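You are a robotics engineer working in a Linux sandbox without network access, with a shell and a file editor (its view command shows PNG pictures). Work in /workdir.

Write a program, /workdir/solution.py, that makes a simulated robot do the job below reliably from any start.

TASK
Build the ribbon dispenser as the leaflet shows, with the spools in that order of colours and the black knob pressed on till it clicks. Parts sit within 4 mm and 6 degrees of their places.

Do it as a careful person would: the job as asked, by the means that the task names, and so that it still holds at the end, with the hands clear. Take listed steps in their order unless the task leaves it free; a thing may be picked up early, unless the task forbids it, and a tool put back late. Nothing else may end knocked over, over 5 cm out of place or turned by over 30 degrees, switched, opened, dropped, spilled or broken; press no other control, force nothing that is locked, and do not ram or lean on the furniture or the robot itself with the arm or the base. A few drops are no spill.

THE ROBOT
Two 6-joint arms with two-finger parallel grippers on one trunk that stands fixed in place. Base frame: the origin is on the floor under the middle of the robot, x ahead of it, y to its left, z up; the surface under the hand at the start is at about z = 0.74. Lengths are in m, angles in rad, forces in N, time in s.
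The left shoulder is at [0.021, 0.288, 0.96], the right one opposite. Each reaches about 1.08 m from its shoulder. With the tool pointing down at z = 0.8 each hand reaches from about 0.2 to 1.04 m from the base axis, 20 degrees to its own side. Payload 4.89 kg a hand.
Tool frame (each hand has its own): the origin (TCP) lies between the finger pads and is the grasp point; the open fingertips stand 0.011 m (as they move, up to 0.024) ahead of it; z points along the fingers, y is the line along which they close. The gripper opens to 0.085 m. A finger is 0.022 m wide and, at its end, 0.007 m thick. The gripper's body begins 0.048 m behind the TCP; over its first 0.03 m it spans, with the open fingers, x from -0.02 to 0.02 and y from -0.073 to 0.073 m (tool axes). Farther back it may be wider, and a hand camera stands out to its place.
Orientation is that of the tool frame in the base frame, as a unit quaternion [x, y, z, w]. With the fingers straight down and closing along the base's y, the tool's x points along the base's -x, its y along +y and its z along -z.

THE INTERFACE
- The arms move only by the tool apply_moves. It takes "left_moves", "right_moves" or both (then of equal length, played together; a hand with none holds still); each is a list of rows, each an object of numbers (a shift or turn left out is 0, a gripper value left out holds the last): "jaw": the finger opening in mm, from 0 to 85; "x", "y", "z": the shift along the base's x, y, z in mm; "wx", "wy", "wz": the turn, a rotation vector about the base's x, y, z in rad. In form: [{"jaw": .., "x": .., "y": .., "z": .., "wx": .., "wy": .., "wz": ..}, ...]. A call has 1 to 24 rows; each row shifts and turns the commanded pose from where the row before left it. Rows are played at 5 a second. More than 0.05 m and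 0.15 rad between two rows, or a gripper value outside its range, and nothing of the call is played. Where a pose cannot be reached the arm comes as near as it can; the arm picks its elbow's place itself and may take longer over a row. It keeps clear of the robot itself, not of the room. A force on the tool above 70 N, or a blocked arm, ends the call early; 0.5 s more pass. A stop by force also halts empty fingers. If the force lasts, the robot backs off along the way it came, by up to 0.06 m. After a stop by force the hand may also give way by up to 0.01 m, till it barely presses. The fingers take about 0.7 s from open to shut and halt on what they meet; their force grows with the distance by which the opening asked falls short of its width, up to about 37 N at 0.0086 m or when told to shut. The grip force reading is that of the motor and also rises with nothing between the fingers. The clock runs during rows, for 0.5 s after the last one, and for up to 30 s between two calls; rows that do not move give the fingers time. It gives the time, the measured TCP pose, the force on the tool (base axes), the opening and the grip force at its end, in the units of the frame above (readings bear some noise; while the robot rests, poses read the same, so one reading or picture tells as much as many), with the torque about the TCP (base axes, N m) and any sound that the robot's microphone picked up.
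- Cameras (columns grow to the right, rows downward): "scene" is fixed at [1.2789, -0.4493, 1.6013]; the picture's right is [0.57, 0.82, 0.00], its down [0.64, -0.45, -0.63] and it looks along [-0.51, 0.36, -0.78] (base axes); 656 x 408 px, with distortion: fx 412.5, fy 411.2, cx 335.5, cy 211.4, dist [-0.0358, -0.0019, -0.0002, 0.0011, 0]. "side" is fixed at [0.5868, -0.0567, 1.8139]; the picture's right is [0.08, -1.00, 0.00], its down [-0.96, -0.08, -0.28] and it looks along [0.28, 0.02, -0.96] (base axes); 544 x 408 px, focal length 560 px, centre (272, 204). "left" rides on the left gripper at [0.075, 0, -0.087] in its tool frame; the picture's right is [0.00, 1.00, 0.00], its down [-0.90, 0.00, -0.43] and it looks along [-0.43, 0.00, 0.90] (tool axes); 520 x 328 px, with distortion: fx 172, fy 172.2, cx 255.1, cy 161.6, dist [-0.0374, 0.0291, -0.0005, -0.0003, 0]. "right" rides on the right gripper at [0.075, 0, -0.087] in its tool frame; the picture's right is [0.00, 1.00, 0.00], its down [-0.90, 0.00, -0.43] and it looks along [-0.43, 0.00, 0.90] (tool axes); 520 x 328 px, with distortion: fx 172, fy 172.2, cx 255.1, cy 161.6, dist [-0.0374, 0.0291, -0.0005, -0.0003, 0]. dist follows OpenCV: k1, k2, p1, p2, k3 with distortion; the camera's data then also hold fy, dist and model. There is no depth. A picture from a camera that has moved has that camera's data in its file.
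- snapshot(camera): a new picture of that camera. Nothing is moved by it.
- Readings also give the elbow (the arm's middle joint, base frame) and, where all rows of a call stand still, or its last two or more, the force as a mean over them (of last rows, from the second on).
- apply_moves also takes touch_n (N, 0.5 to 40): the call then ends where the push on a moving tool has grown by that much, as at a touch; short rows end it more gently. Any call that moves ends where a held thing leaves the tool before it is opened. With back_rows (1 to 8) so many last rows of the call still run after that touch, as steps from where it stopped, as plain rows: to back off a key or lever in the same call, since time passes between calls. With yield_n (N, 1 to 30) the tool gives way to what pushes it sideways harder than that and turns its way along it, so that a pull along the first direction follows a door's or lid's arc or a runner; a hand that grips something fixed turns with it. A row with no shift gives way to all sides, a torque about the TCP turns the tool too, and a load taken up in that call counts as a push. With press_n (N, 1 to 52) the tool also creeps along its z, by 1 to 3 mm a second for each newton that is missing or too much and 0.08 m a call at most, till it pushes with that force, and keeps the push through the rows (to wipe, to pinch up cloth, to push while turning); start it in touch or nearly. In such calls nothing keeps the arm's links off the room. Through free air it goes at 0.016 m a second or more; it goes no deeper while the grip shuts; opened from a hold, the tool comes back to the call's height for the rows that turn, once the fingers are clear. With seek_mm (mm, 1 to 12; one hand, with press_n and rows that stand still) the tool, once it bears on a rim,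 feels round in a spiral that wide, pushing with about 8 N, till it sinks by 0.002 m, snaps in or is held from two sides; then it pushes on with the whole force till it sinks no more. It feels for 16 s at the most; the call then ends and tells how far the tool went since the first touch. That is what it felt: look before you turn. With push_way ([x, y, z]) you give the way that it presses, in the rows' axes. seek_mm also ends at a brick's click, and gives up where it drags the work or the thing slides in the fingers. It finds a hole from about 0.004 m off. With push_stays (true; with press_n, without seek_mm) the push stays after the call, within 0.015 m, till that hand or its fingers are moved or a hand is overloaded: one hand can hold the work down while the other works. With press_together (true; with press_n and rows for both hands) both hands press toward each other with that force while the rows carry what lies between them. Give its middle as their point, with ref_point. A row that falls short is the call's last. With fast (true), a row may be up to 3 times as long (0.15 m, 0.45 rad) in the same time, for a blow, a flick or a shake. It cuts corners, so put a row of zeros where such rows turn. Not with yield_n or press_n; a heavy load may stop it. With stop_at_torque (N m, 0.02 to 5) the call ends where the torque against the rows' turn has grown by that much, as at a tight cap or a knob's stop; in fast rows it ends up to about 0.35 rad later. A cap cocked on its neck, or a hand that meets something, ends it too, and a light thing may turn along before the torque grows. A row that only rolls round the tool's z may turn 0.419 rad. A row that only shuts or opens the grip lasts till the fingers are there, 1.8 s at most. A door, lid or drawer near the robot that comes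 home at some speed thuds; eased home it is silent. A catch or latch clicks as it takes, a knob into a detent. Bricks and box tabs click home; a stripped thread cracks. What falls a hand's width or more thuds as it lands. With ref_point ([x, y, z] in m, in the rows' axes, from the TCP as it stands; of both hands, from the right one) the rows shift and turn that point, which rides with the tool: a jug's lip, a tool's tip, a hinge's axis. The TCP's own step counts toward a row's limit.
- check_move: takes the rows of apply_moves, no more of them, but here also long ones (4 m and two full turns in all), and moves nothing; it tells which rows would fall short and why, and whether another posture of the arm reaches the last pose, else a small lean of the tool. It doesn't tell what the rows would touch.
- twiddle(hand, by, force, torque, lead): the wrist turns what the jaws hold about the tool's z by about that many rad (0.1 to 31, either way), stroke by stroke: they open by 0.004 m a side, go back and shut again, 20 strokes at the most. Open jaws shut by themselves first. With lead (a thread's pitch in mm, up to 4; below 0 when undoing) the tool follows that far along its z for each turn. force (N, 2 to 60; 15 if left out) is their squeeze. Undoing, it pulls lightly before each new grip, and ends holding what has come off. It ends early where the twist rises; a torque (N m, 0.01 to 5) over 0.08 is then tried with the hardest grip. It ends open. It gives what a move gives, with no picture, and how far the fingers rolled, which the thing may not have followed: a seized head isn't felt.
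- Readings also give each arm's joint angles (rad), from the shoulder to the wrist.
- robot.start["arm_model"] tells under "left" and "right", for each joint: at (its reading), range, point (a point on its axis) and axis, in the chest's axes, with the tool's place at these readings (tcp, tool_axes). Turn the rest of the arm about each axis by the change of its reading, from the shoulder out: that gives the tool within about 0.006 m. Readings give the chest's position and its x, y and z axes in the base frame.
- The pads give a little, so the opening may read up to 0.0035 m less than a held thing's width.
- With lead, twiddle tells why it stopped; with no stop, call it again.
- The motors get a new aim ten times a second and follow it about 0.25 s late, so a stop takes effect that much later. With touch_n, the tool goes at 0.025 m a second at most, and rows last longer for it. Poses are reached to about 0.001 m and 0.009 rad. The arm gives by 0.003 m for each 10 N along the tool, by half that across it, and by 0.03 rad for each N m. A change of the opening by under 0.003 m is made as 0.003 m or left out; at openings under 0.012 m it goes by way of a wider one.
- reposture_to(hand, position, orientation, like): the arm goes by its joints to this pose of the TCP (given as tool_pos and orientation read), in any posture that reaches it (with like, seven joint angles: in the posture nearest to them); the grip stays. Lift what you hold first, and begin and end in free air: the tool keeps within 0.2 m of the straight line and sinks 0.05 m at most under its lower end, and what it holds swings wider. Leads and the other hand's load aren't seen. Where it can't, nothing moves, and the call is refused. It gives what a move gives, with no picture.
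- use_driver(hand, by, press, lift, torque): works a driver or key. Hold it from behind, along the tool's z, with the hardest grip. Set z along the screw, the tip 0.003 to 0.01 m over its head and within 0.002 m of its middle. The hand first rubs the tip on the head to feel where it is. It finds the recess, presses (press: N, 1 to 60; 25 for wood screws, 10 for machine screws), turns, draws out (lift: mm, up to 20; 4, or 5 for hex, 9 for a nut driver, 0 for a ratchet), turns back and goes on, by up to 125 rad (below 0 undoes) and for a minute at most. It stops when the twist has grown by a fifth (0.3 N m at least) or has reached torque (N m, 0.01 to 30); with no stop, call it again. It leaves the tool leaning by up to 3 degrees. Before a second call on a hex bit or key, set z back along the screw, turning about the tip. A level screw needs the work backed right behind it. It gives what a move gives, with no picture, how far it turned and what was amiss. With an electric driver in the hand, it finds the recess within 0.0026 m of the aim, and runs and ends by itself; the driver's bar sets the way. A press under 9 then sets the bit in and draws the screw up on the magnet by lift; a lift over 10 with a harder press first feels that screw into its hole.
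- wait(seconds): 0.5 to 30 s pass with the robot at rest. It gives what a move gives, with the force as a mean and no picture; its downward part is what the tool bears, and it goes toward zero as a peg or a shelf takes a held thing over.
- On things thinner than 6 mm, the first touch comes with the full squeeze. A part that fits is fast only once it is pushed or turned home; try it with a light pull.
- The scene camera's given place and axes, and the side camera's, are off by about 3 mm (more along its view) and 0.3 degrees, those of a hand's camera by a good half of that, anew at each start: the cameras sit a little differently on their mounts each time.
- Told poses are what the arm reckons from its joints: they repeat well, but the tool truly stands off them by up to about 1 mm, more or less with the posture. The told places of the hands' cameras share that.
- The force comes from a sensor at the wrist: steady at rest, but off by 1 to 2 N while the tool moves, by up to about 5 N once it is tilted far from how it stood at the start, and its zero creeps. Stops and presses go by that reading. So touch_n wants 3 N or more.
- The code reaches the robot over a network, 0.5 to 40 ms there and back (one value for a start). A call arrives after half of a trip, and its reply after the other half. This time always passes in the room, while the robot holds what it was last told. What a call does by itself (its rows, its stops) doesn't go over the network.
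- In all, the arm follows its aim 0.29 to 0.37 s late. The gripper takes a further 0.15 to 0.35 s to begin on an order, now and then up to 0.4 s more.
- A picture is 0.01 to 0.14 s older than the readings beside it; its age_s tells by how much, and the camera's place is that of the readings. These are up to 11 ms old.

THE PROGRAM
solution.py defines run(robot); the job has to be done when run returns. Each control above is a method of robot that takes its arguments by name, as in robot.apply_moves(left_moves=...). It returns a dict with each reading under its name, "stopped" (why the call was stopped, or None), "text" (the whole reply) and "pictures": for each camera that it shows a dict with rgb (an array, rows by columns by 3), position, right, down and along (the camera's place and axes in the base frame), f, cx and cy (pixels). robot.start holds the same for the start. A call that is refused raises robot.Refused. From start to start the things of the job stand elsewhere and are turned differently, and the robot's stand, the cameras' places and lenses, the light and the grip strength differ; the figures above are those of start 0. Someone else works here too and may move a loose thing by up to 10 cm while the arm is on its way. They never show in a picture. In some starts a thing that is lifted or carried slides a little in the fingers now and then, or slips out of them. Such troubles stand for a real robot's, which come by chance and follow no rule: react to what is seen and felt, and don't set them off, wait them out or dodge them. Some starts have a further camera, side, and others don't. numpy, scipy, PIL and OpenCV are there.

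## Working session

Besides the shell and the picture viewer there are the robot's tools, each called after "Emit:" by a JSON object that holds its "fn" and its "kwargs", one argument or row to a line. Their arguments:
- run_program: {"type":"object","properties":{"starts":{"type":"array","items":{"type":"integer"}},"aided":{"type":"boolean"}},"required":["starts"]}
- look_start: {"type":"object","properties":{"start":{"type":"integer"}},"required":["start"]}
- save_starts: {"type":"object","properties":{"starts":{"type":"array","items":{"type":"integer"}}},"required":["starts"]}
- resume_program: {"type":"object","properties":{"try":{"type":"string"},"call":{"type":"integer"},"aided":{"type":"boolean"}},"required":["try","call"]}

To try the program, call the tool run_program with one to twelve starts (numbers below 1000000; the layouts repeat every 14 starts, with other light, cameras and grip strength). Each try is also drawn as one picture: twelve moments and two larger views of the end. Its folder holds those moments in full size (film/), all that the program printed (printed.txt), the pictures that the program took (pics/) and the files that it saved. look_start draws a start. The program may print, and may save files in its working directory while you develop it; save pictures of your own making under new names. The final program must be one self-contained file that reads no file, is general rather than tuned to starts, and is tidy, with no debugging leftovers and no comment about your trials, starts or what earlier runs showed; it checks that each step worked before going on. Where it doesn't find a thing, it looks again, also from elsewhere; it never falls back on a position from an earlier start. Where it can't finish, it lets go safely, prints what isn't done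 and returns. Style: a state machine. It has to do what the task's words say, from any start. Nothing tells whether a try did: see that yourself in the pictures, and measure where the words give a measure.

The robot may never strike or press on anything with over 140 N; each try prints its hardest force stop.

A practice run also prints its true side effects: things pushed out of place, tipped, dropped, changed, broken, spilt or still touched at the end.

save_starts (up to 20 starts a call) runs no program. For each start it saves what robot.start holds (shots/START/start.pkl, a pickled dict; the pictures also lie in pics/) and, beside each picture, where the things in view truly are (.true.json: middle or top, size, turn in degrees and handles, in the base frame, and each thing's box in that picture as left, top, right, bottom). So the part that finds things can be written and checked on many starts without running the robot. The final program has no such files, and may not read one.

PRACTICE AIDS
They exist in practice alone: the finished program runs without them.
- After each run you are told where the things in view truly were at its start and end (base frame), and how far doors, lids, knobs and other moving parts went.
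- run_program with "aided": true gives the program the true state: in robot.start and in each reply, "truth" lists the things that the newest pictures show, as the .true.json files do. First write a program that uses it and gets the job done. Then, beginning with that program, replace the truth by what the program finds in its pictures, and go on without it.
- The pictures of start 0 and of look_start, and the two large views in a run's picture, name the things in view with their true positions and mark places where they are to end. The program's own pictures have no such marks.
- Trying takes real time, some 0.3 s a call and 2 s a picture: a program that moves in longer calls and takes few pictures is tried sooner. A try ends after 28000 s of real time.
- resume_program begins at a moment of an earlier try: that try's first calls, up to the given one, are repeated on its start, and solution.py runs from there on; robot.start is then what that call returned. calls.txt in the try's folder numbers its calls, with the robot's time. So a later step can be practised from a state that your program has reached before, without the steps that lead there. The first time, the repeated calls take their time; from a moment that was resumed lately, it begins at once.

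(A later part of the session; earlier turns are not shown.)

```bash
cd /workdir/dev && cat p0_geom.py p1_parts.py
```

```text
from functools import lru_cache
from itertools import combinations, permutations

import cv2
import numpy as np
from scipy import ndimage
from scipy.spatial import ConvexHull
from scipy.spatial.transform import Rotation

X, Y, Z = np.eye(3)
rad = np.radians
DOWN = np.diag([-1.0, 1.0, -1.0])


# ---------------------------------------------------------------- poses (4 x 4, lengths in mm)

def unit(v):
    return np.asarray(v, float) / max(np.linalg.norm(v), 1e-9)


def turn(vector):
    return cv2.Rodrigues(np.asarray(vector, float))[0]


def turn_of(matrix):
    return cv2.Rodrigues(np.ascontiguousarray(matrix[:3, :3]))[0][:, 0]


def pose(place=(0, 0, 0), axes=np.eye(3)):
    out = np.eye(4)
    out[:3, :3], out[:3, 3] = axes, place
    return out


def inv(T):
    return pose(-T[:3, :3].T @ T[:3, 3], T[:3, :3].T)


def carry(T, points):
    return np.asarray(points, float) @ T[:3, :3].T + T[:3, 3]


def shifted(T, by):
    return pose(T[:3, 3] + by, T[:3, :3])


def frame_zy(z, y):
    """Axes with this z, and y as near to the given one as can be."""
    z = unit(z)
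    x = unit(np.cross(y, z))
    return np.stack([x, np.cross(z, x), z], 1)


def heading(angle):
    return np.array([np.cos(angle), np.sin(angle), 0.0])


def bearing(v):
    return np.arctan2(v[1], v[0])


def wrap(angle):
    return (angle + np.pi) % (2 * np.pi) - np.pi


def angle_between(a, b):
    return np.arccos(np.clip(unit(a) @ unit(b), -1, 1))


def gap(A, B):
    """Distance and angle between two poses."""
    return np.linalg.norm(A[:3, 3] - B[:3, 3]), np.linalg.norm(turn_of(A @ inv(B)))


# ---------------------------------------------------------------- shapes

class Shape:
    """Edges to look for in pictures, and convex solids that hide them."""

    def __init__(self, spacing=2.0):
        self.spacing = spacing
        self.points, self.ways = np.zeros((0, 3)), np.zeros((0, 3))
        self.barrels, self.solids = [], []

    def edge(self, a, b):
        a, b = np.asarray(a, float), np.asarray(b, float)
        length = np.linalg.norm(b - a)
        count = max(1, int((length - 2) / self.spacing))
        margin = min(0.5, 1.2 / length)
        share = margin + (1 - 2 * margin) * (np.arange(count) + 0.5) / count
        self.points = np.vstack([self.points, a + share[:, None] * (b - a)])
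        self.ways = np.vstack([self.ways, np.tile((b - a) / length, (count, 1))])

    def loop(self, corners):
        for a, b in zip(corners, np.roll(corners, -1, 0)):
            self.edge(a, b)

    def ring(self, middle, axis, radius):
        u, v, _ = frame_zy(axis, np.roll(axis, 1)).T
        at = np.linspace(0, 2 * np.pi, max(16, int(8 * radius / self.spacing)), endpoint=False)[:, None]
        self.points = np.vstack([self.points, middle + radius * (np.cos(at) * u + np.sin(at) * v)])
        self.ways = np.vstack([self.ways, np.cos(at) * v - np.sin(at) * u])

    def solid(self, corners):
        corners = np.asarray(corners, float)
        planes = np.unique(ConvexHull(corners).equations.round(6), axis=0)
        self.solids.append((planes, corners))

    def block(self, low, high):
        self.solid([(x, y, z) for x in (low[0], high[0]) for y in (low[1], high[1]) for z in (low[2], high[2])])

    def barrel(self, z0, z1, radius, rims=True):
        """A cylinder about z."""
        self.barrels.append((z0, z1, radius))
        self.solid([radius * heading(a) + z * Z for a in np.arange(24) * np.pi / 12 for z in (z0, z1)])
        if rims:
            self.ring(z0 * Z, Z, radius)
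            self.ring(z1 * Z, Z, radius)

    def outline(self, eye):
        """All edge points and their directions, with the barrels' contours as seen from the eye."""
        points, ways = [self.points], [self.ways]
        for z0, z1, radius in self.barrels:
            reach = np.hypot(eye[0], eye[1])
            if reach > 1.2 * radius:
                heights = np.linspace(z0 + 1.5, z1 - 1.5, max(2, int((z1 - z0) / self.spacing)))[:, None]
                for side in (-1, 1):
                    points.append(radius * heading(bearing(eye) + side * np.arccos(radius / reach)) + heights * Z)
                    ways.append(np.tile(Z, (len(heights), 1)))
        return np.vstack(points), np.vstack(ways)

    def hides(self, eye, points, grow):
        """Which of the points the solids, grown by that much, hide from the eye."""
        hidden = np.zeros(len(points), bool)
        for planes, _ in self.solids:
            start = points @ planes[:, :3].T + planes[:, 3] - grow
            slope = (eye @ planes[:, :3].T + planes[:, 3] - grow) - start
            cut = -start / np.where(np.abs(slope) < 1e-9, 1e-9, slope)
            enters = np.where(slope < 0, cut, 0).max(1).clip(0)
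            leaves = np.where(slope >= 0, cut, 1).min(1).clip(None, 1)
            hidden |= enters < leaves
        return hidden
# ---------------------------------------------------------------- the kit
# The base's frame lies on its top face: x along it to the right, y away from the ruler strip.

PLATE = np.array([96.0, 57.0, 20.0])      # half length, half width, thickness
MORTISE = np.array([70.4, 0.7, 0.0])      # the middle of the right one
AXLE = np.array([0.0, 17.1, 26.3])        # the middle of the spindle's line
NOTCH = np.array([0.0, -29.2, 18.0])      # the middle of the guide bar
PITCH = 26.2                              # from spool to spool
RAILS = 24.2                              # half the width over the cradle's rails
ALONG_AXLE = frame_zy(X, Y)


def base_shape():
    shape = Shape()
    long, wide, thick = PLATE
    shape.block((-long, -wide, -thick), (long, wide, 0))
    shape.loop([(-long, -wide, 0), (long, -wide, 0), (long, wide, 0), (-long, wide, 0)])
    shape.loop([(-90.6, -44.9, 0.4), (90.6, -44.9, 0.4), (90.6, -56.6, 0.4), (-90.6, -56.6, 0.4)])
    for side in (-1, 1):
        shape.loop([MORTISE * [side, 1, 1] + (6.35 * a, 20.45 * b, 0) for a, b in ((-1, -1), (1, -1), (1, 1), (-1, 1))])
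        rail = [(AXLE[1] + side * y, z) for y, z in ((RAILS, 0), (RAILS, 7.8), (19.7, 7.8), (11, 0))]
        shape.solid([(x, y, z) for x in (-63.4, 63.4) for y, z in rail])
        for y, z in rail[:3]:
            shape.edge((-63.4, y, z), (63.4, y, z))
        for x in (-63.4, 63.4):
            shape.loop([(x, y, z) for y, z in rail])
    for x in PITCH * (np.arange(4) - 1.5):
        shape.block((x - 1.5, AXLE[1] - 20, 0), (x + 1.5, AXLE[1] + 20, 11))
        for side in (-1.5, 1.5):
            shape.edge((x + side, AXLE[1] - 20, 11), (x + side, AXLE[1] + 20, 11))
    return shape


def cheek_shape():
    """x runs through it, y from the hook to the back, z up from the shoulder over the tenon."""
    shape = Shape()
    crown = [(-23.4, 24.5), (-3.9, 42.2), (10.3, 48.4), (23.3, 48.3), (36.2, 42.5), (43, 30.4)]
    rim = [(-20, 0), (-42.8, 0), (-42.8, 26), (-36.4, 26), (-36.4, 11.9), (-23.4, 11.9)] + crown + [(43, 0), (20, 0)]
    shape.solid([(x, y, z) for x in (-6, 6) for y, z in crown + [(43, 0), (-23.4, 0)]])
    shape.block((-6, -20, -12), (6, 20, 1))
    shape.block((-6, -42.8, 0), (6, -22, 11.9))
    shape.block((-6, -42.8, 0), (6, -36.4, 26))
    for x in (-6, 6):
        for a, b in zip(rim, rim[1:]):
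            shape.edge((x, *a), (x, *b))
        shape.ring(np.array([x, 16.3, 26.4]), X, 6.3)
    for y, z in rim[1:7] + rim[-2:-1]:
        shape.edge((-6, y, z), (6, y, z))
    return shape


def spool_shape():
    shape = Shape()
    shape.barrel(10, 11, 26, rims=False)
    shape.barrel(-11, -10, 26, rims=False)
    shape.barrels.clear()
    shape.barrel(-10, 10, 24.1, rims=False)
    for z in (-11, 11):
        for radius in (26, 12, 7.4):
            shape.ring(z * Z, Z, radius)
    return shape


def spindle_shape():
    """The head is at +z."""
    shape = Shape()
    shape.barrel(-87, 76.4, 6, rims=False)
    shape.barrel(76.4, 90, 12)
    shape.ring(-90 * Z, Z, 3)
    return shape


def bar_shape():
    shape = Shape()
    shape.barrel(-77.5, 77.5, 6, rims=False)
    shape.barrel(77.5, 81.2, 8.4)
    shape.barrel(-81.2, -77.5, 8.4)
    return shape


def knob_shape():
    """The cap is at +z, the socket at -z."""
    shape = Shape(1.5)
    shape.barrel(-10, 6, 12.5)
    shape.solid([r * heading(a) + z * Z for a in np.arange(12) * np.pi / 6 for r, z in ((12.5, 6), (10, 10))])
    shape.ring(10 * Z, Z, 10)
    return shape


def tip_ahead(width):
    """How far the fingertips stand ahead of the tool's origin at this opening."""
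    return np.sqrt(57.5 ** 2 - (width / 2 - 5.7) ** 2) - 33


def gripper_shape(width):
    shape = Shape()
    half, tip = width / 2, tip_ahead(width)
    links = ((11.5, ((half, tip), (half + 8, tip), (half, tip - 38), (half + 16, tip - 38))),
             (14, ((half + 2, tip - 36), (half + 16, tip - 34), (half + 32, tip - 58), (half + 26, tip - 68),
                   (half + 1, tip - 50))),
             (20, ((half + 1, tip - 39), (half + 14, tip - 42), (6, -78), (20, -82))),
             (14, ((half + 20, tip - 58), (half + 32, tip - 58), (28, -85), (66, -92))))
    for side in (-1, 1):
        for depth, profile in links:
            shape.solid([(x, side * y, z) for x in (-depth, depth) for y, z in profile])
    shape.solid([(side * x, y, z) for side in (-1, 1) for y in (-36, 36) for x, z in ((20, -63), (37, -85), (42, -240))])
    shape.block((60, -17, -122), (105, 17, -89))
    return shape
```

```bash
cd /workdir/dev && cat p2_vision.py p4_hand.py
```

```text
# ---------------------------------------------------------------- pictures and edge fitting

class View:
    """A picture with its camera. A hand camera's place is corrected by the mount found for it."""

    def __init__(self, picture, mount=None, blockers=()):
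        self.rgb = np.ascontiguousarray(picture["rgb"])
        self.told = pose(np.asarray(picture["position"]) * 1e3, Rotation.from_matrix(
            np.stack([picture["right"], picture["down"], picture["along"]], 1)).as_matrix())
        self.focal = np.array([picture["f"], picture.get("fy", picture["f"])])
        self.centre = np.array([picture["cx"], picture["cy"]])
        self.dist = np.array(picture.get("dist", np.zeros(5)), float)
        self.mount = np.eye(4) if mount is None else mount
        self.blockers = list(blockers)
        self.tone = cv2.GaussianBlur(self.rgb.astype(np.float32), (0, 0), 0.6)

    @property
    def camera(self):
        return self.told @ self.mount

    def pixels(self, points):
        """Where points of the base frame show; far outside the picture if they are behind the camera."""
        local = carry(inv(self.camera), points)
        depth = np.maximum(local[..., 2], 1e-3)
        x, y = np.clip(local[..., 0] / depth, -4, 4), np.clip(local[..., 1] / depth, -4, 4)
        k1, k2, p1, p2, k3 = self.dist
        r2 = np.minimum(x * x + y * y, 4.0)
        bend = 1 + r2 * (k1 + r2 * (k2 + r2 * k3))
        flat = np.stack([x * bend + 2 * p1 * x * y + p2 * (r2 + 2 * x * x),
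                         y * bend + 2 * p2 * x * y + p1 * (r2 + 2 * y * y)], -1)
        return np.where(local[..., 2:] > 5, flat * self.focal + self.centre, -1e4)

    def inside(self, pixels, margin=3):
        return ((pixels > margin) & (pixels < np.array(self.rgb.shape[1::-1]) - 1 - margin)).all(-1)

    def sample(self, image, pixels):
        pixels = pixels.astype(np.float32)
        return cv2.remap(image, pixels[..., 0], pixels[..., 1], cv2.INTER_LINEAR, borderMode=cv2.BORDER_REPLICATE)

    def hidden(self, points, others=(), grow=1.5):
        eye = self.camera[:3, 3]
        out = np.zeros(len(points), bool)
        for shape, T in list(self.blockers) + list(others):
            back = inv(T)
            out |= shape.hides(carry(back, eye), carry(back, points), grow)
        return out

    def visible_edges(self, shape, T, others=()):
        """The shape's edge points (and their directions) that nothing hides, in its own frame."""
        eye = carry(inv(T), self.camera[:3, 3])
        points, ways = shape.outline(eye)
        keep = self.inside(self.pixels(carry(T, points))) & ~shape.hides(eye, points, -0.4)
        points, ways = points[keep], ways[keep]
        keep = ~self.hidden(carry(T, points)) & ~self.hidden(carry(T, points), others, 0.3)
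        return points[keep], ways[keep]

    def match(self, points, ways, reach):
        """For each edge point: the image normal, the way to the best edge along it, and that edge's strength."""
        at = self.pixels(points)
        along = self.pixels(points + 0.5 * ways) - at
        along /= np.maximum(np.linalg.norm(along, axis=1, keepdims=True), 1e-6)
        normal = along[:, ::-1] * [1, -1]
        steps = np.arange(-reach - 1.5, reach + 1.51, 0.5)
        line = at[:, None] + steps[:, None] * normal[:, None]
        profile = sum(self.sample(self.tone, line + k * along[:, None]) for k in (-1, 0, 1)) / 3
        slope = profile[:, 3:] - profile[:, :-3]
        grey = slope.mean(2, keepdims=True)
        strength = np.sqrt((grey[..., 0] ** 2 + 1.5 * ((slope - grey) ** 2).sum(2)))
        offsets = (steps[3:] + steps[:-3])[1:-1] / 2
        before, here, after = strength[:, :-2], strength[:, 1:-1], strength[:, 2:]
        contrast = here / ((profile[:, 3:] + profile[:, :-3]).mean(2)[:, 1:-1] / 2 + 25)
        merit = np.where((here >= before) & (here > after),
                         np.minimum(contrast, 0.25) * np.exp(-0.5 * (offsets / reach) ** 2), 0)
        row, best = np.arange(len(at)), merit.argmax(1)
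        b, h, a = before[row, best], here[row, best], after[row, best]
        fine = 0.25 * (b - a) / np.minimum(b - 2 * h + a, -1e-6)
        return normal, offsets[best] + fine.clip(-0.3, 0.3), (merit[row, best] > 0) * contrast[row, best]


class Fit:
    """A shape's pose fitted to the edges in some views; with free_mount also the mount of their camera.

    slack is how far (mm, rad; along and about `axes`) the pose is expected to lie from the guess."""

    def __init__(self, shape, guess, views, slack, reaches=(5, 3, 2, 1.5), others=(), axes=np.eye(3),
                 free_mount=False):
        self.pose = guess.copy()
        spin = np.kron(np.eye(2), axes)
        prior = np.zeros((12, 12))
        prior[:6, :6] = spin @ np.diag(1 / np.square(slack)) @ spin.T
        prior[6:, 6:] = np.diag(1 / np.square([2, 2, 2, .004, .004, .004]))
        size = 12 if free_mount else 6
        for reach in reaches:
            edges = [view.visible_edges(shape, self.pose, others) for view in views]
            for _ in range(3):
                rows, misses, weights = self._terms(views, edges, reach)
                mount = views[0].mount
                off = np.r_[self.pose[:3, 3] - guess[:3, 3], turn_of(self.pose @ inv(guess)),
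                            mount[:3, 3], turn_of(mount)]
                normal = ((rows.T * weights) @ rows + prior)[:size, :size]
                step = np.linalg.solve(normal, ((rows.T * weights) @ misses - prior @ off)[:size])
                self.pose = pose(self.pose[:3, 3] + step[:3], turn(step[3:6]) @ self.pose[:3, :3])
                if free_mount:
                    mount[:] = mount @ pose(step[6:9], turn(step[9:]))
        _, misses, _ = self._terms(views, edges, 2)
        good = (np.abs(misses) < 0.8) & (self.strength > 0.045)
        self.count = int(good.sum())
        self.share = self.count / max(len(good), 1)
        self.spread = np.linalg.inv(normal)[:6, :6]

    def _terms(self, views, edges, reach):
        rows, misses, strengths = [np.zeros((0, 12))], [np.zeros(0)], [np.zeros(0)]
        for view, (points, ways) in zip(views, edges):
            if len(points):
                points, ways = carry(self.pose, points), ways @ self.pose[:3, :3].T
                normal, miss, strength = view.match(points, ways, reach)
                at = view.pixels(points)
                pull = np.stack([((view.pixels(points + 0.1 * e) - at) * normal).sum(1) * 10 for e in (X, Y, Z)], 1)
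                local, lens = pull @ view.camera[:3, :3], carry(inv(view.camera), points)
                rows.append(np.hstack([pull, np.cross(points - self.pose[:3, 3], pull),
                                       -local, -np.cross(lens, local)]))
                misses.append(miss)
                strengths.append(strength)
        misses, self.strength = np.concatenate(misses), np.concatenate(strengths)
        trust = np.clip((self.strength - 0.025) / 0.12, 0, 1)
        return np.vstack(rows), misses, trust / (1 + (misses / (0.3 * reach)) ** 2)
# ---------------------------------------------------------------- the arms

class Trouble(Exception):
    """A step did not come off; the state machine looks again and retries."""


class Hand:
    """One arm: its readings, its kinematics and its moves."""

    def __init__(self, rig, name):
        self.rig, self.name = rig, name
        start = rig.reading
        model, real = start["arm_model"][name], [0, 1, 3, 4, 5, 6]
        chest = pose(np.array(start["chest position"]) * 1e3, np.array(start["chest axes"]).T)
        self.rest = np.array(model["at"])[real]
        self.limits = np.array(model["range"])[real]
        self.pivots = carry(chest, np.array(model["point"])[real] * 1e3)
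        self.axes = np.array([unit(chest[:3, :3] @ a) for a in np.array(model["axis"])[real]])
        tool_axes = Rotation.from_matrix(np.array(model["tool_axes"]).T).as_matrix()
        self.rest_tool = chest @ pose(np.array(model["tcp"]) * 1e3, tool_axes)
        self.side = np.sign(self.pivots[0, 1])
        self.mount = np.eye(4)
        self.aim = self.tool
        self.held = None

    @property
    def tool(self):
        reading = self.rig.reading
        return pose(np.array(reading[self.name + "_tool_pos"]) * 1e3,
                    Rotation.from_quat(reading[self.name + "_orientation"]).as_matrix())

    @property
    def width(self):
        return self.rig.reading[self.name + "_grip_width"] * 1e3

    @property
    def force(self):
        return np.array(self.rig.reading[self.name + "_contact_force"])

    def outward(self, point):
        """The level direction from the shoulder to the point."""
        return heading(bearing(point - self.pivots[0]))

    def forward(self, joints):
        """The tool's pose, and each joint's point and axis, at these angles."""
        T, points, axes = np.eye(4), [], []
        for point, axis, angle in zip(self.pivots, self.axes, joints - self.rest):
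            points.append(carry(T, point))
            axes.append(T[:3, :3] @ axis)
            R = turn(axis * angle)
            T = T @ pose(point - R @ point, R)
        return T @ self.rest_tool, np.array(points), np.array(axes)

    def solve(self, goal):
        """Joint angles for the pose in the arm's usual posture, and whether they reach it."""
        joints = self.rest.copy()
        for _ in range(40):
            T, points, axes = self.forward(joints)
            miss = np.r_[(goal[:3, 3] - T[:3, 3]) / 300, turn_of(goal @ inv(T))]
            if np.abs(miss).max() < 1e-4:
                break
            roll = miss[3:] @ axes[5]
            if abs(roll) > 0.5:
                joints[5] += roll
                continue
            J = np.hstack([np.cross(axes, T[:3, 3] - points) / 300, axes]).T
            step = J.T @ np.linalg.solve(J @ J.T + 1e-4 * np.eye(6), miss)
            joints += step * min(1, 0.4 / np.abs(step).max())
            joints[2], joints[4] = max(joints[2], 0.05), np.clip(joints[4], 0.05, 3.0)
        joints[5] = wrap(joints[5])
        return joints, np.abs(miss).max() < 1e-3

    def reaches(self, *goals):
        for goal in goals:
            joints, solved = self.solve(goal)
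            inside = (joints > self.limits[:, 0] + 0.15).all() and (joints < self.limits[:, 1] - 0.15).all()
            if not (solved and inside and joints[2] > 0.3 and 0.25 < joints[4] < 2.8):
                return False
        return True

    def play(self, rows, **options):
        """Plays rows, and tells why they were stopped, if they were."""
        self.rig.call("apply_moves", **{self.name + "_moves": rows}, **options)
        stopped = self.rig.reading["stopped"]
        if stopped or "press_n" in options or "yield_n" in options or "out of reach" in self.rig.reading["text"]:
            self.aim = self.tool
            return stopped or ("out of reach" if "out of reach" in self.rig.reading["text"] else None)
        for row in rows:
            shift, spin = ([row.get(k, 0.0) for k in keys] for keys in ("xyz", ("wx", "wy", "wz")))
            self.aim = pose(self.aim[:3, 3] + shift, turn(spin) @ self.aim[:3, :3])
        return None

    def rows_to(self, goal, step):
        """A straight line for the tool; its turn follows the joints, so that the wrist stays in its range."""
        first, last = self.solve(self.aim)[0], self.solve(goal)[0]
        by_joints = gap(self.aim, goal)[1] > 0.5 or abs(last[5] - first[5]) > 1
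        spin = turn_of(goal @ inv(self.aim))
        count = max(1, int(np.ceil(max(gap(self.aim, goal)[0] / step, np.linalg.norm(spin) / 0.14))))
        while True:
            shares = np.arange(1, count) / count
            between = [self.forward(first + s * (last - first))[0][:3, :3] if by_joints
                       else turn(s * spin) @ self.aim[:3, :3] for s in shares]
            chain = [self.aim[:3, :3]] + between + [goal[:3, :3]]
            spins = [turn_of(b @ a.T) for a, b in zip(chain, chain[1:])]
            if max(map(np.linalg.norm, spins)) < 0.145:
                break
            count += 1
            if count > 90:
                raise Trouble("no way for the %s hand to turn" % self.name)
        shift = (goal[:3, 3] - self.aim[:3, 3]) / count
        return [dict(zip(("x", "y", "z", "wx", "wy", "wz"), map(float, np.r_[shift, w]))) for w in spins]

    def go(self, *goals, step=40, jaw=None, touch=None):
        """Moves through the poses. With touch (N) it tells whether something stopped it; else a stop is trouble."""
        rows, start = [], self.aim
        try:
            for goal in goals:
                rows += self.rows_to(goal, step)
                self.aim = goal
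        finally:
            self.aim = start
        if jaw is not None:
            rows[0]["jaw"] = float(jaw)
        for first in range(0, len(rows), 24):
            stopped = self.play(rows[first:first + 24], **({"touch_n": touch} if touch else {}))
            if stopped and touch and "as much as was asked" in stopped:
                return True
            if stopped:
                raise Trouble("%s hand: %s" % (self.name, stopped))
        return False

    def settle(self, goal, point=(0, 0, 0), within=0.35, tries=3):
        """Trims a move in free air until this point of the tool is where the goal has it."""
        for _ in range(tries):
            miss = carry(goal, point) - carry(self.tool, point)
            if np.linalg.norm(miss) < within:
                break
            self.go(shifted(self.aim, 0.7 * miss))

    def jaw(self, width):
        self.play([{"jaw": float(width)}])
```

```bash
cd /workdir/dev && cat p5_job.py dev_hooks.py e5.py models_dev.py mont.py
```

```text
# ---------------------------------------------------------------- the job

class Part:
    def __init__(self, name, kind, shape, seat=None):
        self.name, self.kind, self.shape = name, kind, shape
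        self.seat = seat          # its place in the base's frame
        self.pose = None          # where it was last seen
        self.fitted = False


class Rig:
    """The robot with its newest reading."""

    def __init__(self, robot):
        self.robot, self.reading = robot, robot.start
        self.left, self.right = Hand(self, "left"), Hand(self, "right")
        self.hands = {"left": self.left, "right": self.right}

    def call(self, control, **arguments):
        try:
            self.reading = getattr(self.robot, control)(**arguments)
        except self.robot.Refused as refusal:
            raise Trouble("refused: %s" % refusal)

    def view(self, camera, picture=None):
        picture = picture or self.robot.snapshot(camera=camera)["pictures"][camera]
        grippers = [(gripper_shape(hand.width), hand.tool) for hand in self.hands.values()]
        return View(picture, self.hands[camera].mount if camera in self.hands else None, grippers)


def leaned(azimuth, lean=0.0):
    """Tool axes with the camera looking toward the azimuth, and the fingers leaned that way."""
    return turn(Z * azimuth) @ turn(-Y * lean) @ DOWN


def look_pose(target, distance, azimuth, lean, high=rad(12)):
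    """The tool's pose that shows the target this far off and this much above the picture's middle."""
    axes, slant = leaned(azimuth, lean), rad(25.5) - high
    sight = axes @ [-np.sin(slant), 0, np.cos(slant)]
    return pose(target - distance * sight - axes @ [75, 0, -87], axes)


def pinch(point, way, closing, width, depth):
    """The tool's pose whose pads, shut to this width, hold the point that far from their tips."""
    return pose(np.asarray(point) - unit(way) * (tip_ahead(width) - depth), frame_zy(way, closing))


def backed(T, by):
    return shifted(T, -by * T[:3, 2])


class Job:
    def __init__(self, robot):
        self.rig = Rig(robot)
        self.left, self.right = self.rig.left, self.rig.right
        self.table = 740.0
        self.base = Part("base", "base", base_shape())
        cheek, spool = cheek_shape(), spool_shape()
        self.cheeks = [Part(name + " cheek", "cheek", cheek, pose(MORTISE * [side, 1, 1]))
                       for name, side in (("left", -1), ("right", 1))]
        self.spools = [Part(colour + " spool", "spool", spool) for colour in ("purple", "teal", "yellow", "pink", "red")]
        for i, part in enumerate(self.spools):
            part.seat = pose(AXLE + (i - 2) * PITCH * X, ALONG_AXLE)
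        self.spindle = Part("spindle", "spindle", spindle_shape(), pose(AXLE + 0.4 * X, ALONG_AXLE))
        self.knob = Part("knob", "knob", knob_shape(), pose(AXLE - 87.5 * X, frame_zy(-X, Y)))
        self.bar = Part("guide bar", "bar", bar_shape(), pose(NOTCH, ALONG_AXLE))
        self.parts = self.cheeks + self.spools + [self.spindle, self.knob, self.bar]

    # ------------------------------------------------------------ where things are

    def others(self, *but):
        """Shapes and poses of all known things but these."""
        for hand in (self.left, self.right):
            if hand.held:
                hand.held[0].pose = hand.tool @ hand.held[1]
        for part in self.parts:
            if part.fitted:
                part.pose = self.base.pose @ part.seat
        return [(part.shape, part.pose) for part in [self.base] + self.parts
                if part.pose is not None and part not in but]

    def track_base(self, view):
        fit = Fit(self.base.shape, self.base.pose, [view], [4, 4, 1, .003, .003, .03], others=self.others(self.base))
        note("base", fit, view)
        if fit.share < 0.55 or fit.count < 50:
            raise Trouble("the base is not where it was")
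        self.base.pose = fit.pose

    def track_held(self, hand, views, slack=(4, 0.4, 4, .015, .12, .03)):
        part, grip = hand.held
        fit = Fit(part.shape, hand.tool @ grip, views, slack, others=self.others(part), axes=hand.tool[:3, :3])
        note("held " + part.name, fit, views[-1], hand.tool @ grip)
        if fit.share < 0.45:
            raise Trouble("the %s is not in the hand as it was taken" % part.name)
        hand.held = (part, inv(hand.tool) @ fit.pose)

    # ------------------------------------------------------------ moving about

    def travel(self, hand, goal, jaw=None, height=135):
        """Up, across above everything on the table, and down."""
        level = self.table + height
        start, way = hand.aim, []
        if gap(start, goal)[0] > 25 or gap(start, goal)[1] > 0.3:
            way = [shifted(T, (level - T[2, 3]) * Z) for T in (start, goal) if T[2, 3] < level - 5]
        hand.go(*way, goal, step=30 if hand.held else 45, jaw=jaw)

    def park(self, hand):
        goal = pose((640, 380 * hand.side, self.table + 200), DOWN)
        if gap(hand.aim, goal)[0] > 5:
            self.travel(hand, goal)

    def clearance(self, tool, width, obstacles):
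        """The least distance from the gripper to the table and to the obstacles."""
        cloud = carry(tool, gripper_cloud(round(width)))
        least = cloud[:, 2].min() - self.table
        for shape, T in obstacles:
            if np.linalg.norm(T[:3, 3] - tool[:3, 3]) < 260:
                local = carry(inv(T), cloud[cloud[:, 2] < T[2, 3] + 80])
                for planes, _ in shape.solids:
                    least = min(least, (local @ planes[:, :3].T + planes[:, 3]).max(1).min(initial=99))
        return least

    # ------------------------------------------------------------ picking up

    def choose(self, hand, part, grasps, opening):
        """The cheapest of the (cost, grasp in the part's frame) that the hand reaches with room to spare."""
        obstacles, best = self.others(part), None
        for cost, grasp in sorted(grasps, key=lambda entry: entry[0]):
            if best and cost > best[0]:
                break
            tool = part.pose @ grasp
            room = min(self.clearance(backed(tool, by), opening, obstacles) for by in (0, 20))
            cost += 8 * max(0, 4 - room)
            if room > 0.8 and (not best or cost < best[0]) and hand.reaches(tool, self.hover(tool)):
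                best = cost, grasp

    def hover(self, tool):
        return shifted(backed(tool, 40), 40 * Z)

    def pick(self, hand, part, grasps, width, opening, slack):
        """Looks from above and from close by, closes on the part and lifts it."""
        for _ in range(4):
            grasp = self.choose(hand, part, grasps(), opening)
            if grasp is None:
                raise Trouble("no way for the %s hand to take the %s" % (hand.name, part.name))
            self.travel(hand, self.hover(part.pose @ grasp), jaw=85)
            before, views = part.pose, [self.rig.view(hand.name)]
            fit = Fit(part.shape, part.pose, views, slack, others=self.others(part))
            note(part.name, fit, views[0], before)
            part.pose = fit.pose
            if gap(before, part.pose)[0] < 8 and gap(before, part.pose)[1] < 0.1:
                break
        hand.go(backed(part.pose @ grasp, 32), jaw=opening)
        views.append(self.rig.view(hand.name))
        fit = Fit(part.shape, part.pose, views, slack, reaches=(3, 2, 1.5), others=self.others(part))
        note(part.name, fit, views[1], part.pose)
        part.pose = fit.pose
        goal = part.pose @ grasp
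        hand.go(backed(goal, 30))
        if hand.go(goal, step=5, touch=6):
            if gap(hand.tool, goal)[0] > 4:
                raise Trouble("the fingers met something on their way round the " + part.name)
            hand.go(backed(hand.aim, 1 + tip_ahead(width) - tip_ahead(opening)))
        self.close_on(hand, part, width)
        hand.go(shifted(hand.aim, 16 * Z), step=8)

    def close_on(self, hand, part, width):
        hand.jaw(0)
        note("closed %s %.1f" % (part.name, hand.width), hand.force)
        if not width - 5 < hand.width < width + 2:
            raise Trouble("the fingers shut to %.0f mm on the %s" % (hand.width, part.name))
        grip = inv(hand.tool) @ part.pose
        hand.held = (part, grip)

    def release(self, hand, opening):
        part, grip = hand.held
        part.pose, hand.held = hand.tool @ grip, None
        hand.jaw(opening)

    # ------------------------------------------------------------ the steps

    def set_base(self, goal):
        hand, base = self.right, self.base

        def grasps():
            for side in (-1, 1):
                for lean in (0, 10, -10, 20, -20):
                    grasp = pinch((0, AXLE[1], 1.5 + 11 * abs(np.sin(rad(lean)))), turn(Y * rad(lean)) @ -Z, side * Y, 48, 0)
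                    if hand.reaches(goal @ grasp):
                        yield abs(lean), grasp
        self.park(self.left)
        self.pick(hand, base, grasps, 2 * RAILS, 60, [8, 8, 1.5, .003, .003, .1])
        tool = goal @ inv(hand.held[1])
        hand.go(shifted(hand.aim, -14 * Z), step=5)
        hand.go(shifted(tool, 2 * Z), step=12)
        hand.go(shifted(tool, -1 * Z), step=2)
        self.release(hand, 62)
        hand.go(shifted(hand.aim, 40 * Z))
        hand.jaw(85)

    def calibrate(self, hand):
        self.park(self.left if hand is self.right else self.right)
        views = []
        for azimuth, lean in ((-45, 0), (0, 28), (50, 0), (90, 25), (130, 0)):
            self.travel(hand, look_pose(self.base.pose[:3, 3], 185, -hand.side * rad(azimuth), rad(lean)), jaw=85, height=90)
            views.append(self.rig.view(hand.name))
        fit = Fit(self.base.shape, self.base.pose, views, [6, 6, 3, .002, .002, .05], reaches=(6, 4, 3, 2, 1.5, 1.5),
                  free_mount=True, others=self.others(self.base))
        note("calibrate", fit, views[0], self.base.pose, hand.mount[:3, 3], turn_of(hand.mount) * 1e3)
        self.base.pose = fit.pose

    def fit_cheek(self, part):
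        hand = self.right

        def grasps():
            for side in (-1, 1):
                for lean in (0, 10, -10, 20, -20):
                    grasp = pinch((0, 6, 30), turn(X * rad(lean)) @ -Z, side * X, 12, 9)
                    if hand.reaches(self.base.pose @ part.seat @ grasp):
                        yield abs(lean) + 30 * (side > 0), grasp
        self.park(self.left)
        self.pick(hand, part, grasps, 12, 30, [6, 6, 2, .03, .03, .08])
        seat = lambda: self.base.pose @ part.seat @ inv(hand.held[1])
        self.travel(hand, shifted(seat(), 30 * Z), height=155)
        self.travel(self.left, look_pose(carry(self.base.pose, part.seat[:3, 3] + 30 * Z), 230, rad(-70), rad(30), rad(-2)), jaw=85)
        self.aim_held(hand, self.left)
        hand.go(shifted(seat(), 15 * Z))
        hand.settle(shifted(seat(), 15 * Z))
        note("over", hand.tool[:3, 3] - seat()[:3, 3], turn_of(hand.tool @ inv(seat())) * 1e3)
        touched = hand.go(shifted(hand.aim, -17 * Z), step=2, touch=5)
        note("down", touched, hand.tool[:3, 3] - seat()[:3, 3], hand.force)
        if hand.tool[2, 3] - seat()[2, 3] > 2:
            hand.play([{}] * 3, press_n=12, seek_mm=3)
            note("seek", hand.tool[:3, 3] - seat()[:3, 3], hand.force, extra(self.rig.reading))
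        self.release(hand, 28)
        hand.go(shifted(hand.aim, 45 * Z))
        part.fitted = True
        self.rig.view("left")

    def aim_held(self, hand, helper=None):
        """Measures the base and the held part, with the other hand's camera too if it is looking."""
        views = [self.rig.view(hand.name)]
        self.track_base(views[0])
        if helper:
            view = self.rig.view(helper.name)
            fit = Fit(self.base.shape, self.base.pose, [view], [2, 2, 1.5, .003, .003, .005], others=self.others(self.base))
            note("helper base", fit, view, self.base.pose)
            view.told = self.base.pose @ inv(fit.pose) @ view.told
            views.append(view)
        self.track_held(hand, views)

    def end_grasps(self, hand, part, width, low, high, leans):
        """Grasps of an upright round part, across its barrel; (low, high) is the barrel's stretch along its axis."""
        up = 1 if part.pose[2, 2] > 0 else -1
        bottom = min(up * low, up * high)
        floor = max(bottom + 3, self.table + 8 - part.pose[2, 3])
        outward = hand.outward(part.pose[:3, 3])
        for azimuth in np.arange(24) * np.pi / 12:
            ahead = heading(azimuth)
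            for cost, lean in leans:
                way = ahead * np.sin(rad(lean)) - up * Z * np.cos(rad(lean))
                corner = up * floor * Z - ahead * np.sign(lean) * 5
                across = ahead * np.cos(rad(lean)) + up * Z * np.sin(rad(lean))
                grasp = pinch(corner + across * np.sign(lean) * 11, way, up * np.cross(Z, ahead), width, 0)
                yield cost + 8 * angle_between(part.pose[:3, :3] @ ahead, outward), grasp

    def fit_spool(self, part):
        giver, taker = self.left, self.right
        self.pick(giver, part, lambda: self.end_grasps(giver, part, 52, -11, 11, ((0, 0), (12, 12), (25, 22))), 52, 66,
                  [6, 6, 4, .15, .15, .15])
        along, back, _ = self.base.pose[:3, :3].T
        middle = carry(self.base.pose, (-150, 10, 0))
        middle[2] = self.table + 95
        axis, way = unit(along * np.sin(rad(55)) - Z * np.cos(rad(55))), unit(-along * np.cos(rad(55)) - Z * np.sin(rad(55)))
        grip = giver.held[1]
        down = grip[:3, 2] * np.sign(grip[2, 2])
        shown = pose(middle, frame_zy(axis, -way)) @ inv(pose(grip[:3, 3], frame_zy(down, Y)))
        self.travel(giver, shown)
        inward = {0: -2.0, 4: 2.0}.get(round(part.seat[0, 3] / PITCH) + 2, 0.0)

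        def take():
            T = giver.tool @ giver.held[1]
            normal = T[:3, 2] * np.sign(T[:3, 2] @ axis)
            closing = np.cross(-giver.tool[:3, 1], normal)
            return pinch(T[:3, 3] - inward * normal, np.cross(normal, closing), closing, 52, 8)
        self.travel(taker, backed(take(), 60), jaw=70)
        self.track_held(giver, [self.rig.view(taker.name), self.rig.view(giver.name)], (3, 1.5, 3, .08, .1, .1))
        taker.go(backed(take(), 35))
        if taker.go(take(), step=5, touch=6):
            raise Trouble("the hands met")
        taker.settle(take())
        part.pose = giver.tool @ giver.held[1]
        self.close_on(taker, part, 52)
        giver.held = None
        giver.jaw(68)
        giver.go(backed(giver.aim, 45))
        self.park(giver)

        def seat():
            grip = taker.held[1]
            normal = grip[:3, 2] * np.sign(grip[0, 2])
            return self.base.pose @ pose(part.seat[:3, 3], frame_zy(X, Z)) @ inv(pose(grip[:3, 3], frame_zy(normal, -Z)))
        self.travel(taker, shifted(seat(), 62 * Z))
        self.aim_held(taker)
        taker.go(shifted(seat(), 56 * Z))
        taker.settle(shifted(seat(), 56 * Z))
        note("over", taker.tool[:3, 3] - seat()[:3, 3], taker.held[1][:3, 3], taker.held[1][:3, 2])
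        touched = taker.go(shifted(taker.aim, -58 * Z), step=4, touch=5)
        note("down", touched, taker.tool[:3, 3] - seat()[:3, 3], taker.force)
        if taker.tool[2, 3] - seat()[2, 3] > 2:
            taker.play([{}] * 3, press_n=10, seek_mm=2)
            note("seek", taker.tool[:3, 3] - seat()[:3, 3], taker.force, extra(self.rig.reading))
        self.release(taker, 60)
        taker.go(shifted(taker.aim, 50 * Z))
        part.fitted = True


@lru_cache(None)
def gripper_cloud(width):
    points = [a + s * (b - a) for _, corners in gripper_shape(width).solids
              for a, b in combinations(corners, 2) for s in np.linspace(0, 1, 7)]
    points = np.array(points)
    return points[np.unique((points / 4).round(), axis=0, return_index=True)[1]]

# ---- development hooks
import pickle
np.set_printoptions(precision=1,suppress=True,linewidth=200)
LOG=[]; NOTES=[]; RIG=[]
def extra(reading): return [l for l in reading['text'].split('\n') if not l.startswith(('t:','left_','right_','chest','left joints','right joints'))]
def note(*a):
    out=['%.0f'%RIG[0].reading['t']] if RIG else []
    fit=None
    for x in a:
        if isinstance(x,Fit): fit=x; out.append('share %.2f n %d at %s'%(x.share,x.count,x.pose[:3,3]))
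        elif isinstance(x,View):
            out.append('v%d'%getattr(x,'index',-1))
            if fit is not None and hasattr(x,'index'): LOG[x.index].setdefault('fits',[]).append((a[0],fit.pose,x.camera))
        elif isinstance(x,np.ndarray) and x.shape==(4,4) and fit is not None: out.append('d %s %s'%(fit.pose[:3,3]-x[:3,3],np.degrees(turn_of(fit.pose@inv(x)))))
        else: out.append(str(x))
    NOTES.append(' '.join(out))
_view=Rig.view; _init=Rig.__init__
def view_(s,camera,picture=None):
    truth=None
    if picture is None:
        o=s.robot.snapshot(camera=camera); picture=o['pictures'][camera]; truth=o.get('truth')
    v=_view(s,camera,picture); v.index=len(LOG)
    LOG.append(dict(tag='',cam=camera,pic=picture,read={k:x for k,x in s.reading.items() if k not in('pictures',)},truth=truth,mount=v.mount.copy()))
    return v
def init_(s,robot): _init(s,robot); RIG[:]=[s]
Rig.view=view_; Rig.__init__=init_
def dump():
    pickle.dump(LOG,open('log.pkl','wb')); open('notes.txt','w').write('\n'.join(NOTES)+'\n')
def from_truth(job,truth):
    ch=[]
    for t in truth:
        c=np.array(t['centre'])*1e3; n=t['name']; R=turn(Z*rad(t.get('yaw',0)))
        if n=='dispenser base': job.base.pose=pose((c[0],c[1],760),R)
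        if 'spool' in n and 'board' not in n: [p for p in job.spools if p.name.split()[0]==n.split()[0]][0].pose=pose(c)
        if 'cheek' in n: ch.append(pose(c-19*Z,R))
        if n=='spindle': job.spindle.pose=pose(c,frame_zy(-R[:,1],Z))
        if 'guide' in n: job.bar.pose=pose(c,frame_zy(R[:,1],Z))
        if 'knob' in n: job.knob.pose=pose(c)
    for p,T in zip(job.cheeks,ch): p.pose=T
def run(robot):
    job=Job(robot); from_truth(job,robot.start['truth'])
    try:
        job.set_base(pose((755,-30,760),turn(Z*rad(-90))))
        job.calibrate(job.left); job.calibrate(job.right)
        for p in job.cheeks: job.fit_cheek(p)
        job.park(job.left)
        for i in(0,4,1,3,2): job.fit_spool(job.spools[i])
        job.park(job.right)
    except Trouble as e: note('TROUBLE',e); print(e)
    finally: dump()
from p0_geom import *
exec(open('/workdir/dev/p2_vision.py').read())
def tip_ahead(w): return 11+np.sqrt(57.5**2-(w/2-5.7)**2)-44
def gripper(w):
    s=Shape(); h=w/2; t=tip_ahead(w)
    for k in(-1,1):
        s.solid([(x,k*y,z) for x in(-11.5,11.5) for y,z in((h,t),(h+8,t),(h,t-38),(h+16,t-38))])
        s.solid([(x,k*y,z) for x in(-14,14) for y,z in((h+2,t-36),(h+16,t-34),(h+32,t-58),(h+26,t-68),(h+1,t-50))])
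        s.solid([(x,k*y,z) for x in(-20,20) for y,z in((h+1,t-39),(h+14,t-42),(6,-78),(20,-82))])
        s.solid([(x,k*y,z) for x in(-14,14) for y,z in((h+20,t-58),(h+32,t-58),(28,-85),(66,-92))])
    s.solid([(x,y,z) for y in(-36,36) for x,z in((-20,-63),(20,-63),(-37,-85),(37,-85))])
    return s
def base_shape(g):
    s=Shape(); H=g['H']; L=g['L']; W=g['W']
    s.block((-L,-W,0),(L,W,H))
    s.loop([(-L,-W,H),(L,-W,H),(L,W,H),(-L,W,H)])
    for k in(-1,1):
        s.loop([(k*x,y,H) for x,y in((g['m0'],g['my0']),(g['m1'],g['my0']),(g['m1'],g['my1']),(g['m0'],g['my1']))])
    s.loop([(x,y,H+g['rz']) for x,y in((-g['rx'],g['ry0']),(g['rx'],g['ry0']),(g['rx'],g['ry1']),(-g['rx'],g['ry1']))])
    c=g['cy']
    for k in(-1,1):
        pr=[(c+k*g['ro'],H),(c+k*g['ro'],H+g['rh']),(c+k*g['ri'],H+g['rh']),(c+k*g['rb'],H)]
        s.solid([(x,y,z) for x in(-g['cx'],g['cx']) for y,z in pr])
        for y,z in pr[:3]: s.edge((-g['cx'],y,z),(g['cx'],y,z))
        for x in(-g['cx'],g['cx']): s.loop([(x,y,z) for y,z in pr])
    for i in(-1.5,-.5,.5,1.5):
        x=i*g['pitch']; d=g['dt']/2
        s.block((x-d,c-g['dw'],H),(x+d,c+g['dw'],H+g['dh']))
        for k in(-1,1): s.edge((x+k*d,c-g['dw'],H+g['dh']),(x+k*d,c+g['dw'],H+g['dh']))
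    return s
GB=dict(H=20,L=96,W=57,m0=63.7,m1=76.3,my0=-20.3,my1=20.3,rz=.3,rx=90,ry0=-56,ry1=-45,cy=17,ro=24,ri=20,rb=12,rh=8,cx=63,pitch=26.5,dt=3,dw=20,dh=9)
def load(path,mounts=None):
    import pickle
    L=pickle.load(open(path,'rb')); mounts=mounts or dict(left=np.eye(4),right=np.eye(4)); V=[]
    for l in L:
        r=l['read']; bl=[]
        for h in('left','right'):
            T=pose(np.array(r[h+'_tool_pos'])*1e3,Rotation.from_quat(r[h+'_orientation']).as_matrix())
            bl.append((gripper(r[h+'_grip_width']*1e3),T))
            if h==l['cam']: tool=T
        v=View(l['pic'],mounts.get(l['cam']),bl); v.tool=tool if l['cam'] in mounts else None; v.tag=l['tag']; v.log=l; V.append(v)
    return V,mounts
def draw(v,items,zoom=3,pad=15,size=None,gain=1.4):
    pts=[v.pixels(carry(T,v.visible_edges(s,T)[0])) for s,T in items]; a=np.vstack(pts)
    if not len(a): return v.rgb
    x0,y0=np.maximum(a.min(0)-pad,0).astype(int); x1,y1=(a.max(0)+pad).astype(int)
    im=np.clip(v.rgb[y0:y1,x0:x1]*float(gain),0,255).astype(np.uint8)
    if size: zoom=min(size[0]/im.shape[1],size[1]/im.shape[0])
    im=cv2.resize(im,None,fx=zoom,fy=zoom,interpolation=cv2.INTER_CUBIC)
    for p in a: cv2.circle(im,tuple(np.round(((p-[x0,y0]+.5)*zoom-.5)*16).astype(int)),14,(0,255,255),-1,cv2.LINE_AA,4)
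    return im
def refine(build,g,keys,poses_views,reach=1.5,prior=1.):
    """one Gauss-Newton step on the geometry g, poses fixed"""
    s0=build(g); A=[];b=[];w=[]
    alts=[]
    for k in keys:
        for e in(1e-3,-1e-3):
            s1=build({**g,k:g[k]+e})
            if len(s1.points)==len(s0.points) and all(max(2,int((a[1]-a[0])/s0.spacing))==max(2,int((c[1]-c[0])/s0.spacing)) for a,c in zip(s0.barrels,s1.barrels)): break
        alts.append((s1,e))
    for T,v in poses_views:
        eye=carry(inv(T),v.camera[:3,3]); P,W=s0.outline(eye)
        keep=v.inside(v.pixels(carry(T,P)))&~s0.hides(eye,P,-.4)&~v.hidden(carry(T,P))
        if keep.sum()==0: continue
        n,m,st=v.match(carry(T,P[keep]),W[keep]@T[:3,:3].T,reach); at=v.pixels(carry(T,P[keep]))
        A.append(np.stack([((v.pixels(carry(T,s1.outline(eye)[0][keep]))-at)*n).sum(1)/e if len(s1.outline(eye)[0])==len(P) else np.zeros(len(m)) for s1,e in alts],1)); b.append(m)
        w.append(np.clip((st-.025)/.12,0,1)/(1+(m/(.3*reach))**2))
    A=np.vstack(A);b=np.concatenate(b);w=np.concatenate(w)
    d=np.linalg.solve((A.T*w)@A+prior*np.eye(len(keys)),(A.T*w)@b)
    return {**g,**{k:g[k]+x for k,x in zip(keys,d)}}
def cheek_shape(g):
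    # x: thickness, y: towards the back, z: up from the shoulder
    s=Shape(); t=6
    top=[(g['ny1'],g['t0z']),(g['t1y'],g['t1z']),(g['t2y'],g['t2z']),(g['t3y'],g['t3z']),(g['t4y'],g['t4z']),(g['b'],g['t5z'])]
    body=[(g['ny1'],g['sh'])]+top+[(g['b'],g['sh'])]
    out=[(g['te0'],-12),(g['te0'],g['sh']),(g['f'],g['sh']),(g['f'],g['hz']),(g['ny0'],g['hz']),(g['ny0'],g['nz']),(g['ny1'],g['nz'])]+top+[(g['b'],g['sh']),(g['te1'],g['sh']),(g['te1'],-12)]
    s.solid([(x,y,z) for x in(-t,t) for y,z in body])
    s.block((-t,g['te0'],-12),(t,g['te1'],1)); s.block((-t,g['f'],g['sh']),(t,g['ny1']+1,g['nz'])); s.block((-t,g['f'],g['sh']),(t,g['ny0'],g['hz']))
    for x in(-t,t):
        for a,b in zip(out[1:-2],out[2:-1]): s.edge((x,*a),(x,*b))
        s.ring(np.array([x,g['hy'],g['hh']]),X,g['hr'])
    for y,z in out[2:8]+out[-3:-2]: s.edge((-t,y,z),(t,y,z))
    return s
GC=dict(ny1=-23.5,ny0=-35,nz=11,hz=24,f=-43,b=43,sh=0,te0=-20,te1=20,t0z=25,t1y=-5,t1z=41,t2y=10,t2z=48,t3y=24,t3z=48,t4y=36,t4z=42,t5z=30,hy=17,hh=26,hr=6.5)
def spindle_shape(g):
    s=Shape(); s.barrel(g['z0']+3,g['zh'],g['r'],rims=False); s.barrel(g['zh'],g['z1'],g['R']); s.ring(g['z0']*Z,Z,g['rt']); return s
GS=dict(z0=-90,zh=77,z1=90,r=6,R=12,rt=4)
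def bar_shape(g):
    s=Shape(); s.barrel(-g['a'],g['a'],g['r'],rims=False); s.barrel(g['a'],g['b'],g['R']); s.barrel(-g['b'],-g['a'],g['R']); return s
GR=dict(a=78,b=81,r=5,R=9)
def spool_shape(g):
    s=Shape(); s.barrel(-10,10,g['r'],rims=False); s.barrel(10,11,g['R'],rims=False); s.barrel(-11,-10,g['R'],rims=False); s.barrels=s.barrels[:1]
    for z in(-11,11):
        for r in(g['R'],g['w'],g['h']): s.ring(z*Z,Z,r)
    return s
GP=dict(r=24.5,R=26,w=12,h=7)
import sys,pickle,numpy as np,cv2
def mont(ims,out,cols=2,scale=1.0):
    ims=[cv2.resize(i,None,fx=scale,fy=scale,interpolation=cv2.INTER_CUBIC) if scale!=1 else i for i in ims]
    h=max(i.shape[0] for i in ims); w=max(i.shape[1] for i in ims)
    rows=(len(ims)+cols-1)//cols
    M=np.zeros((rows*h,cols*w,3),np.uint8)
    for k,i in enumerate(ims): M[k//cols*h:k//cols*h+i.shape[0],k%cols*w:k%cols*w+i.shape[1]]=i
    cv2.imwrite(out,M[:,:,::-1])
```

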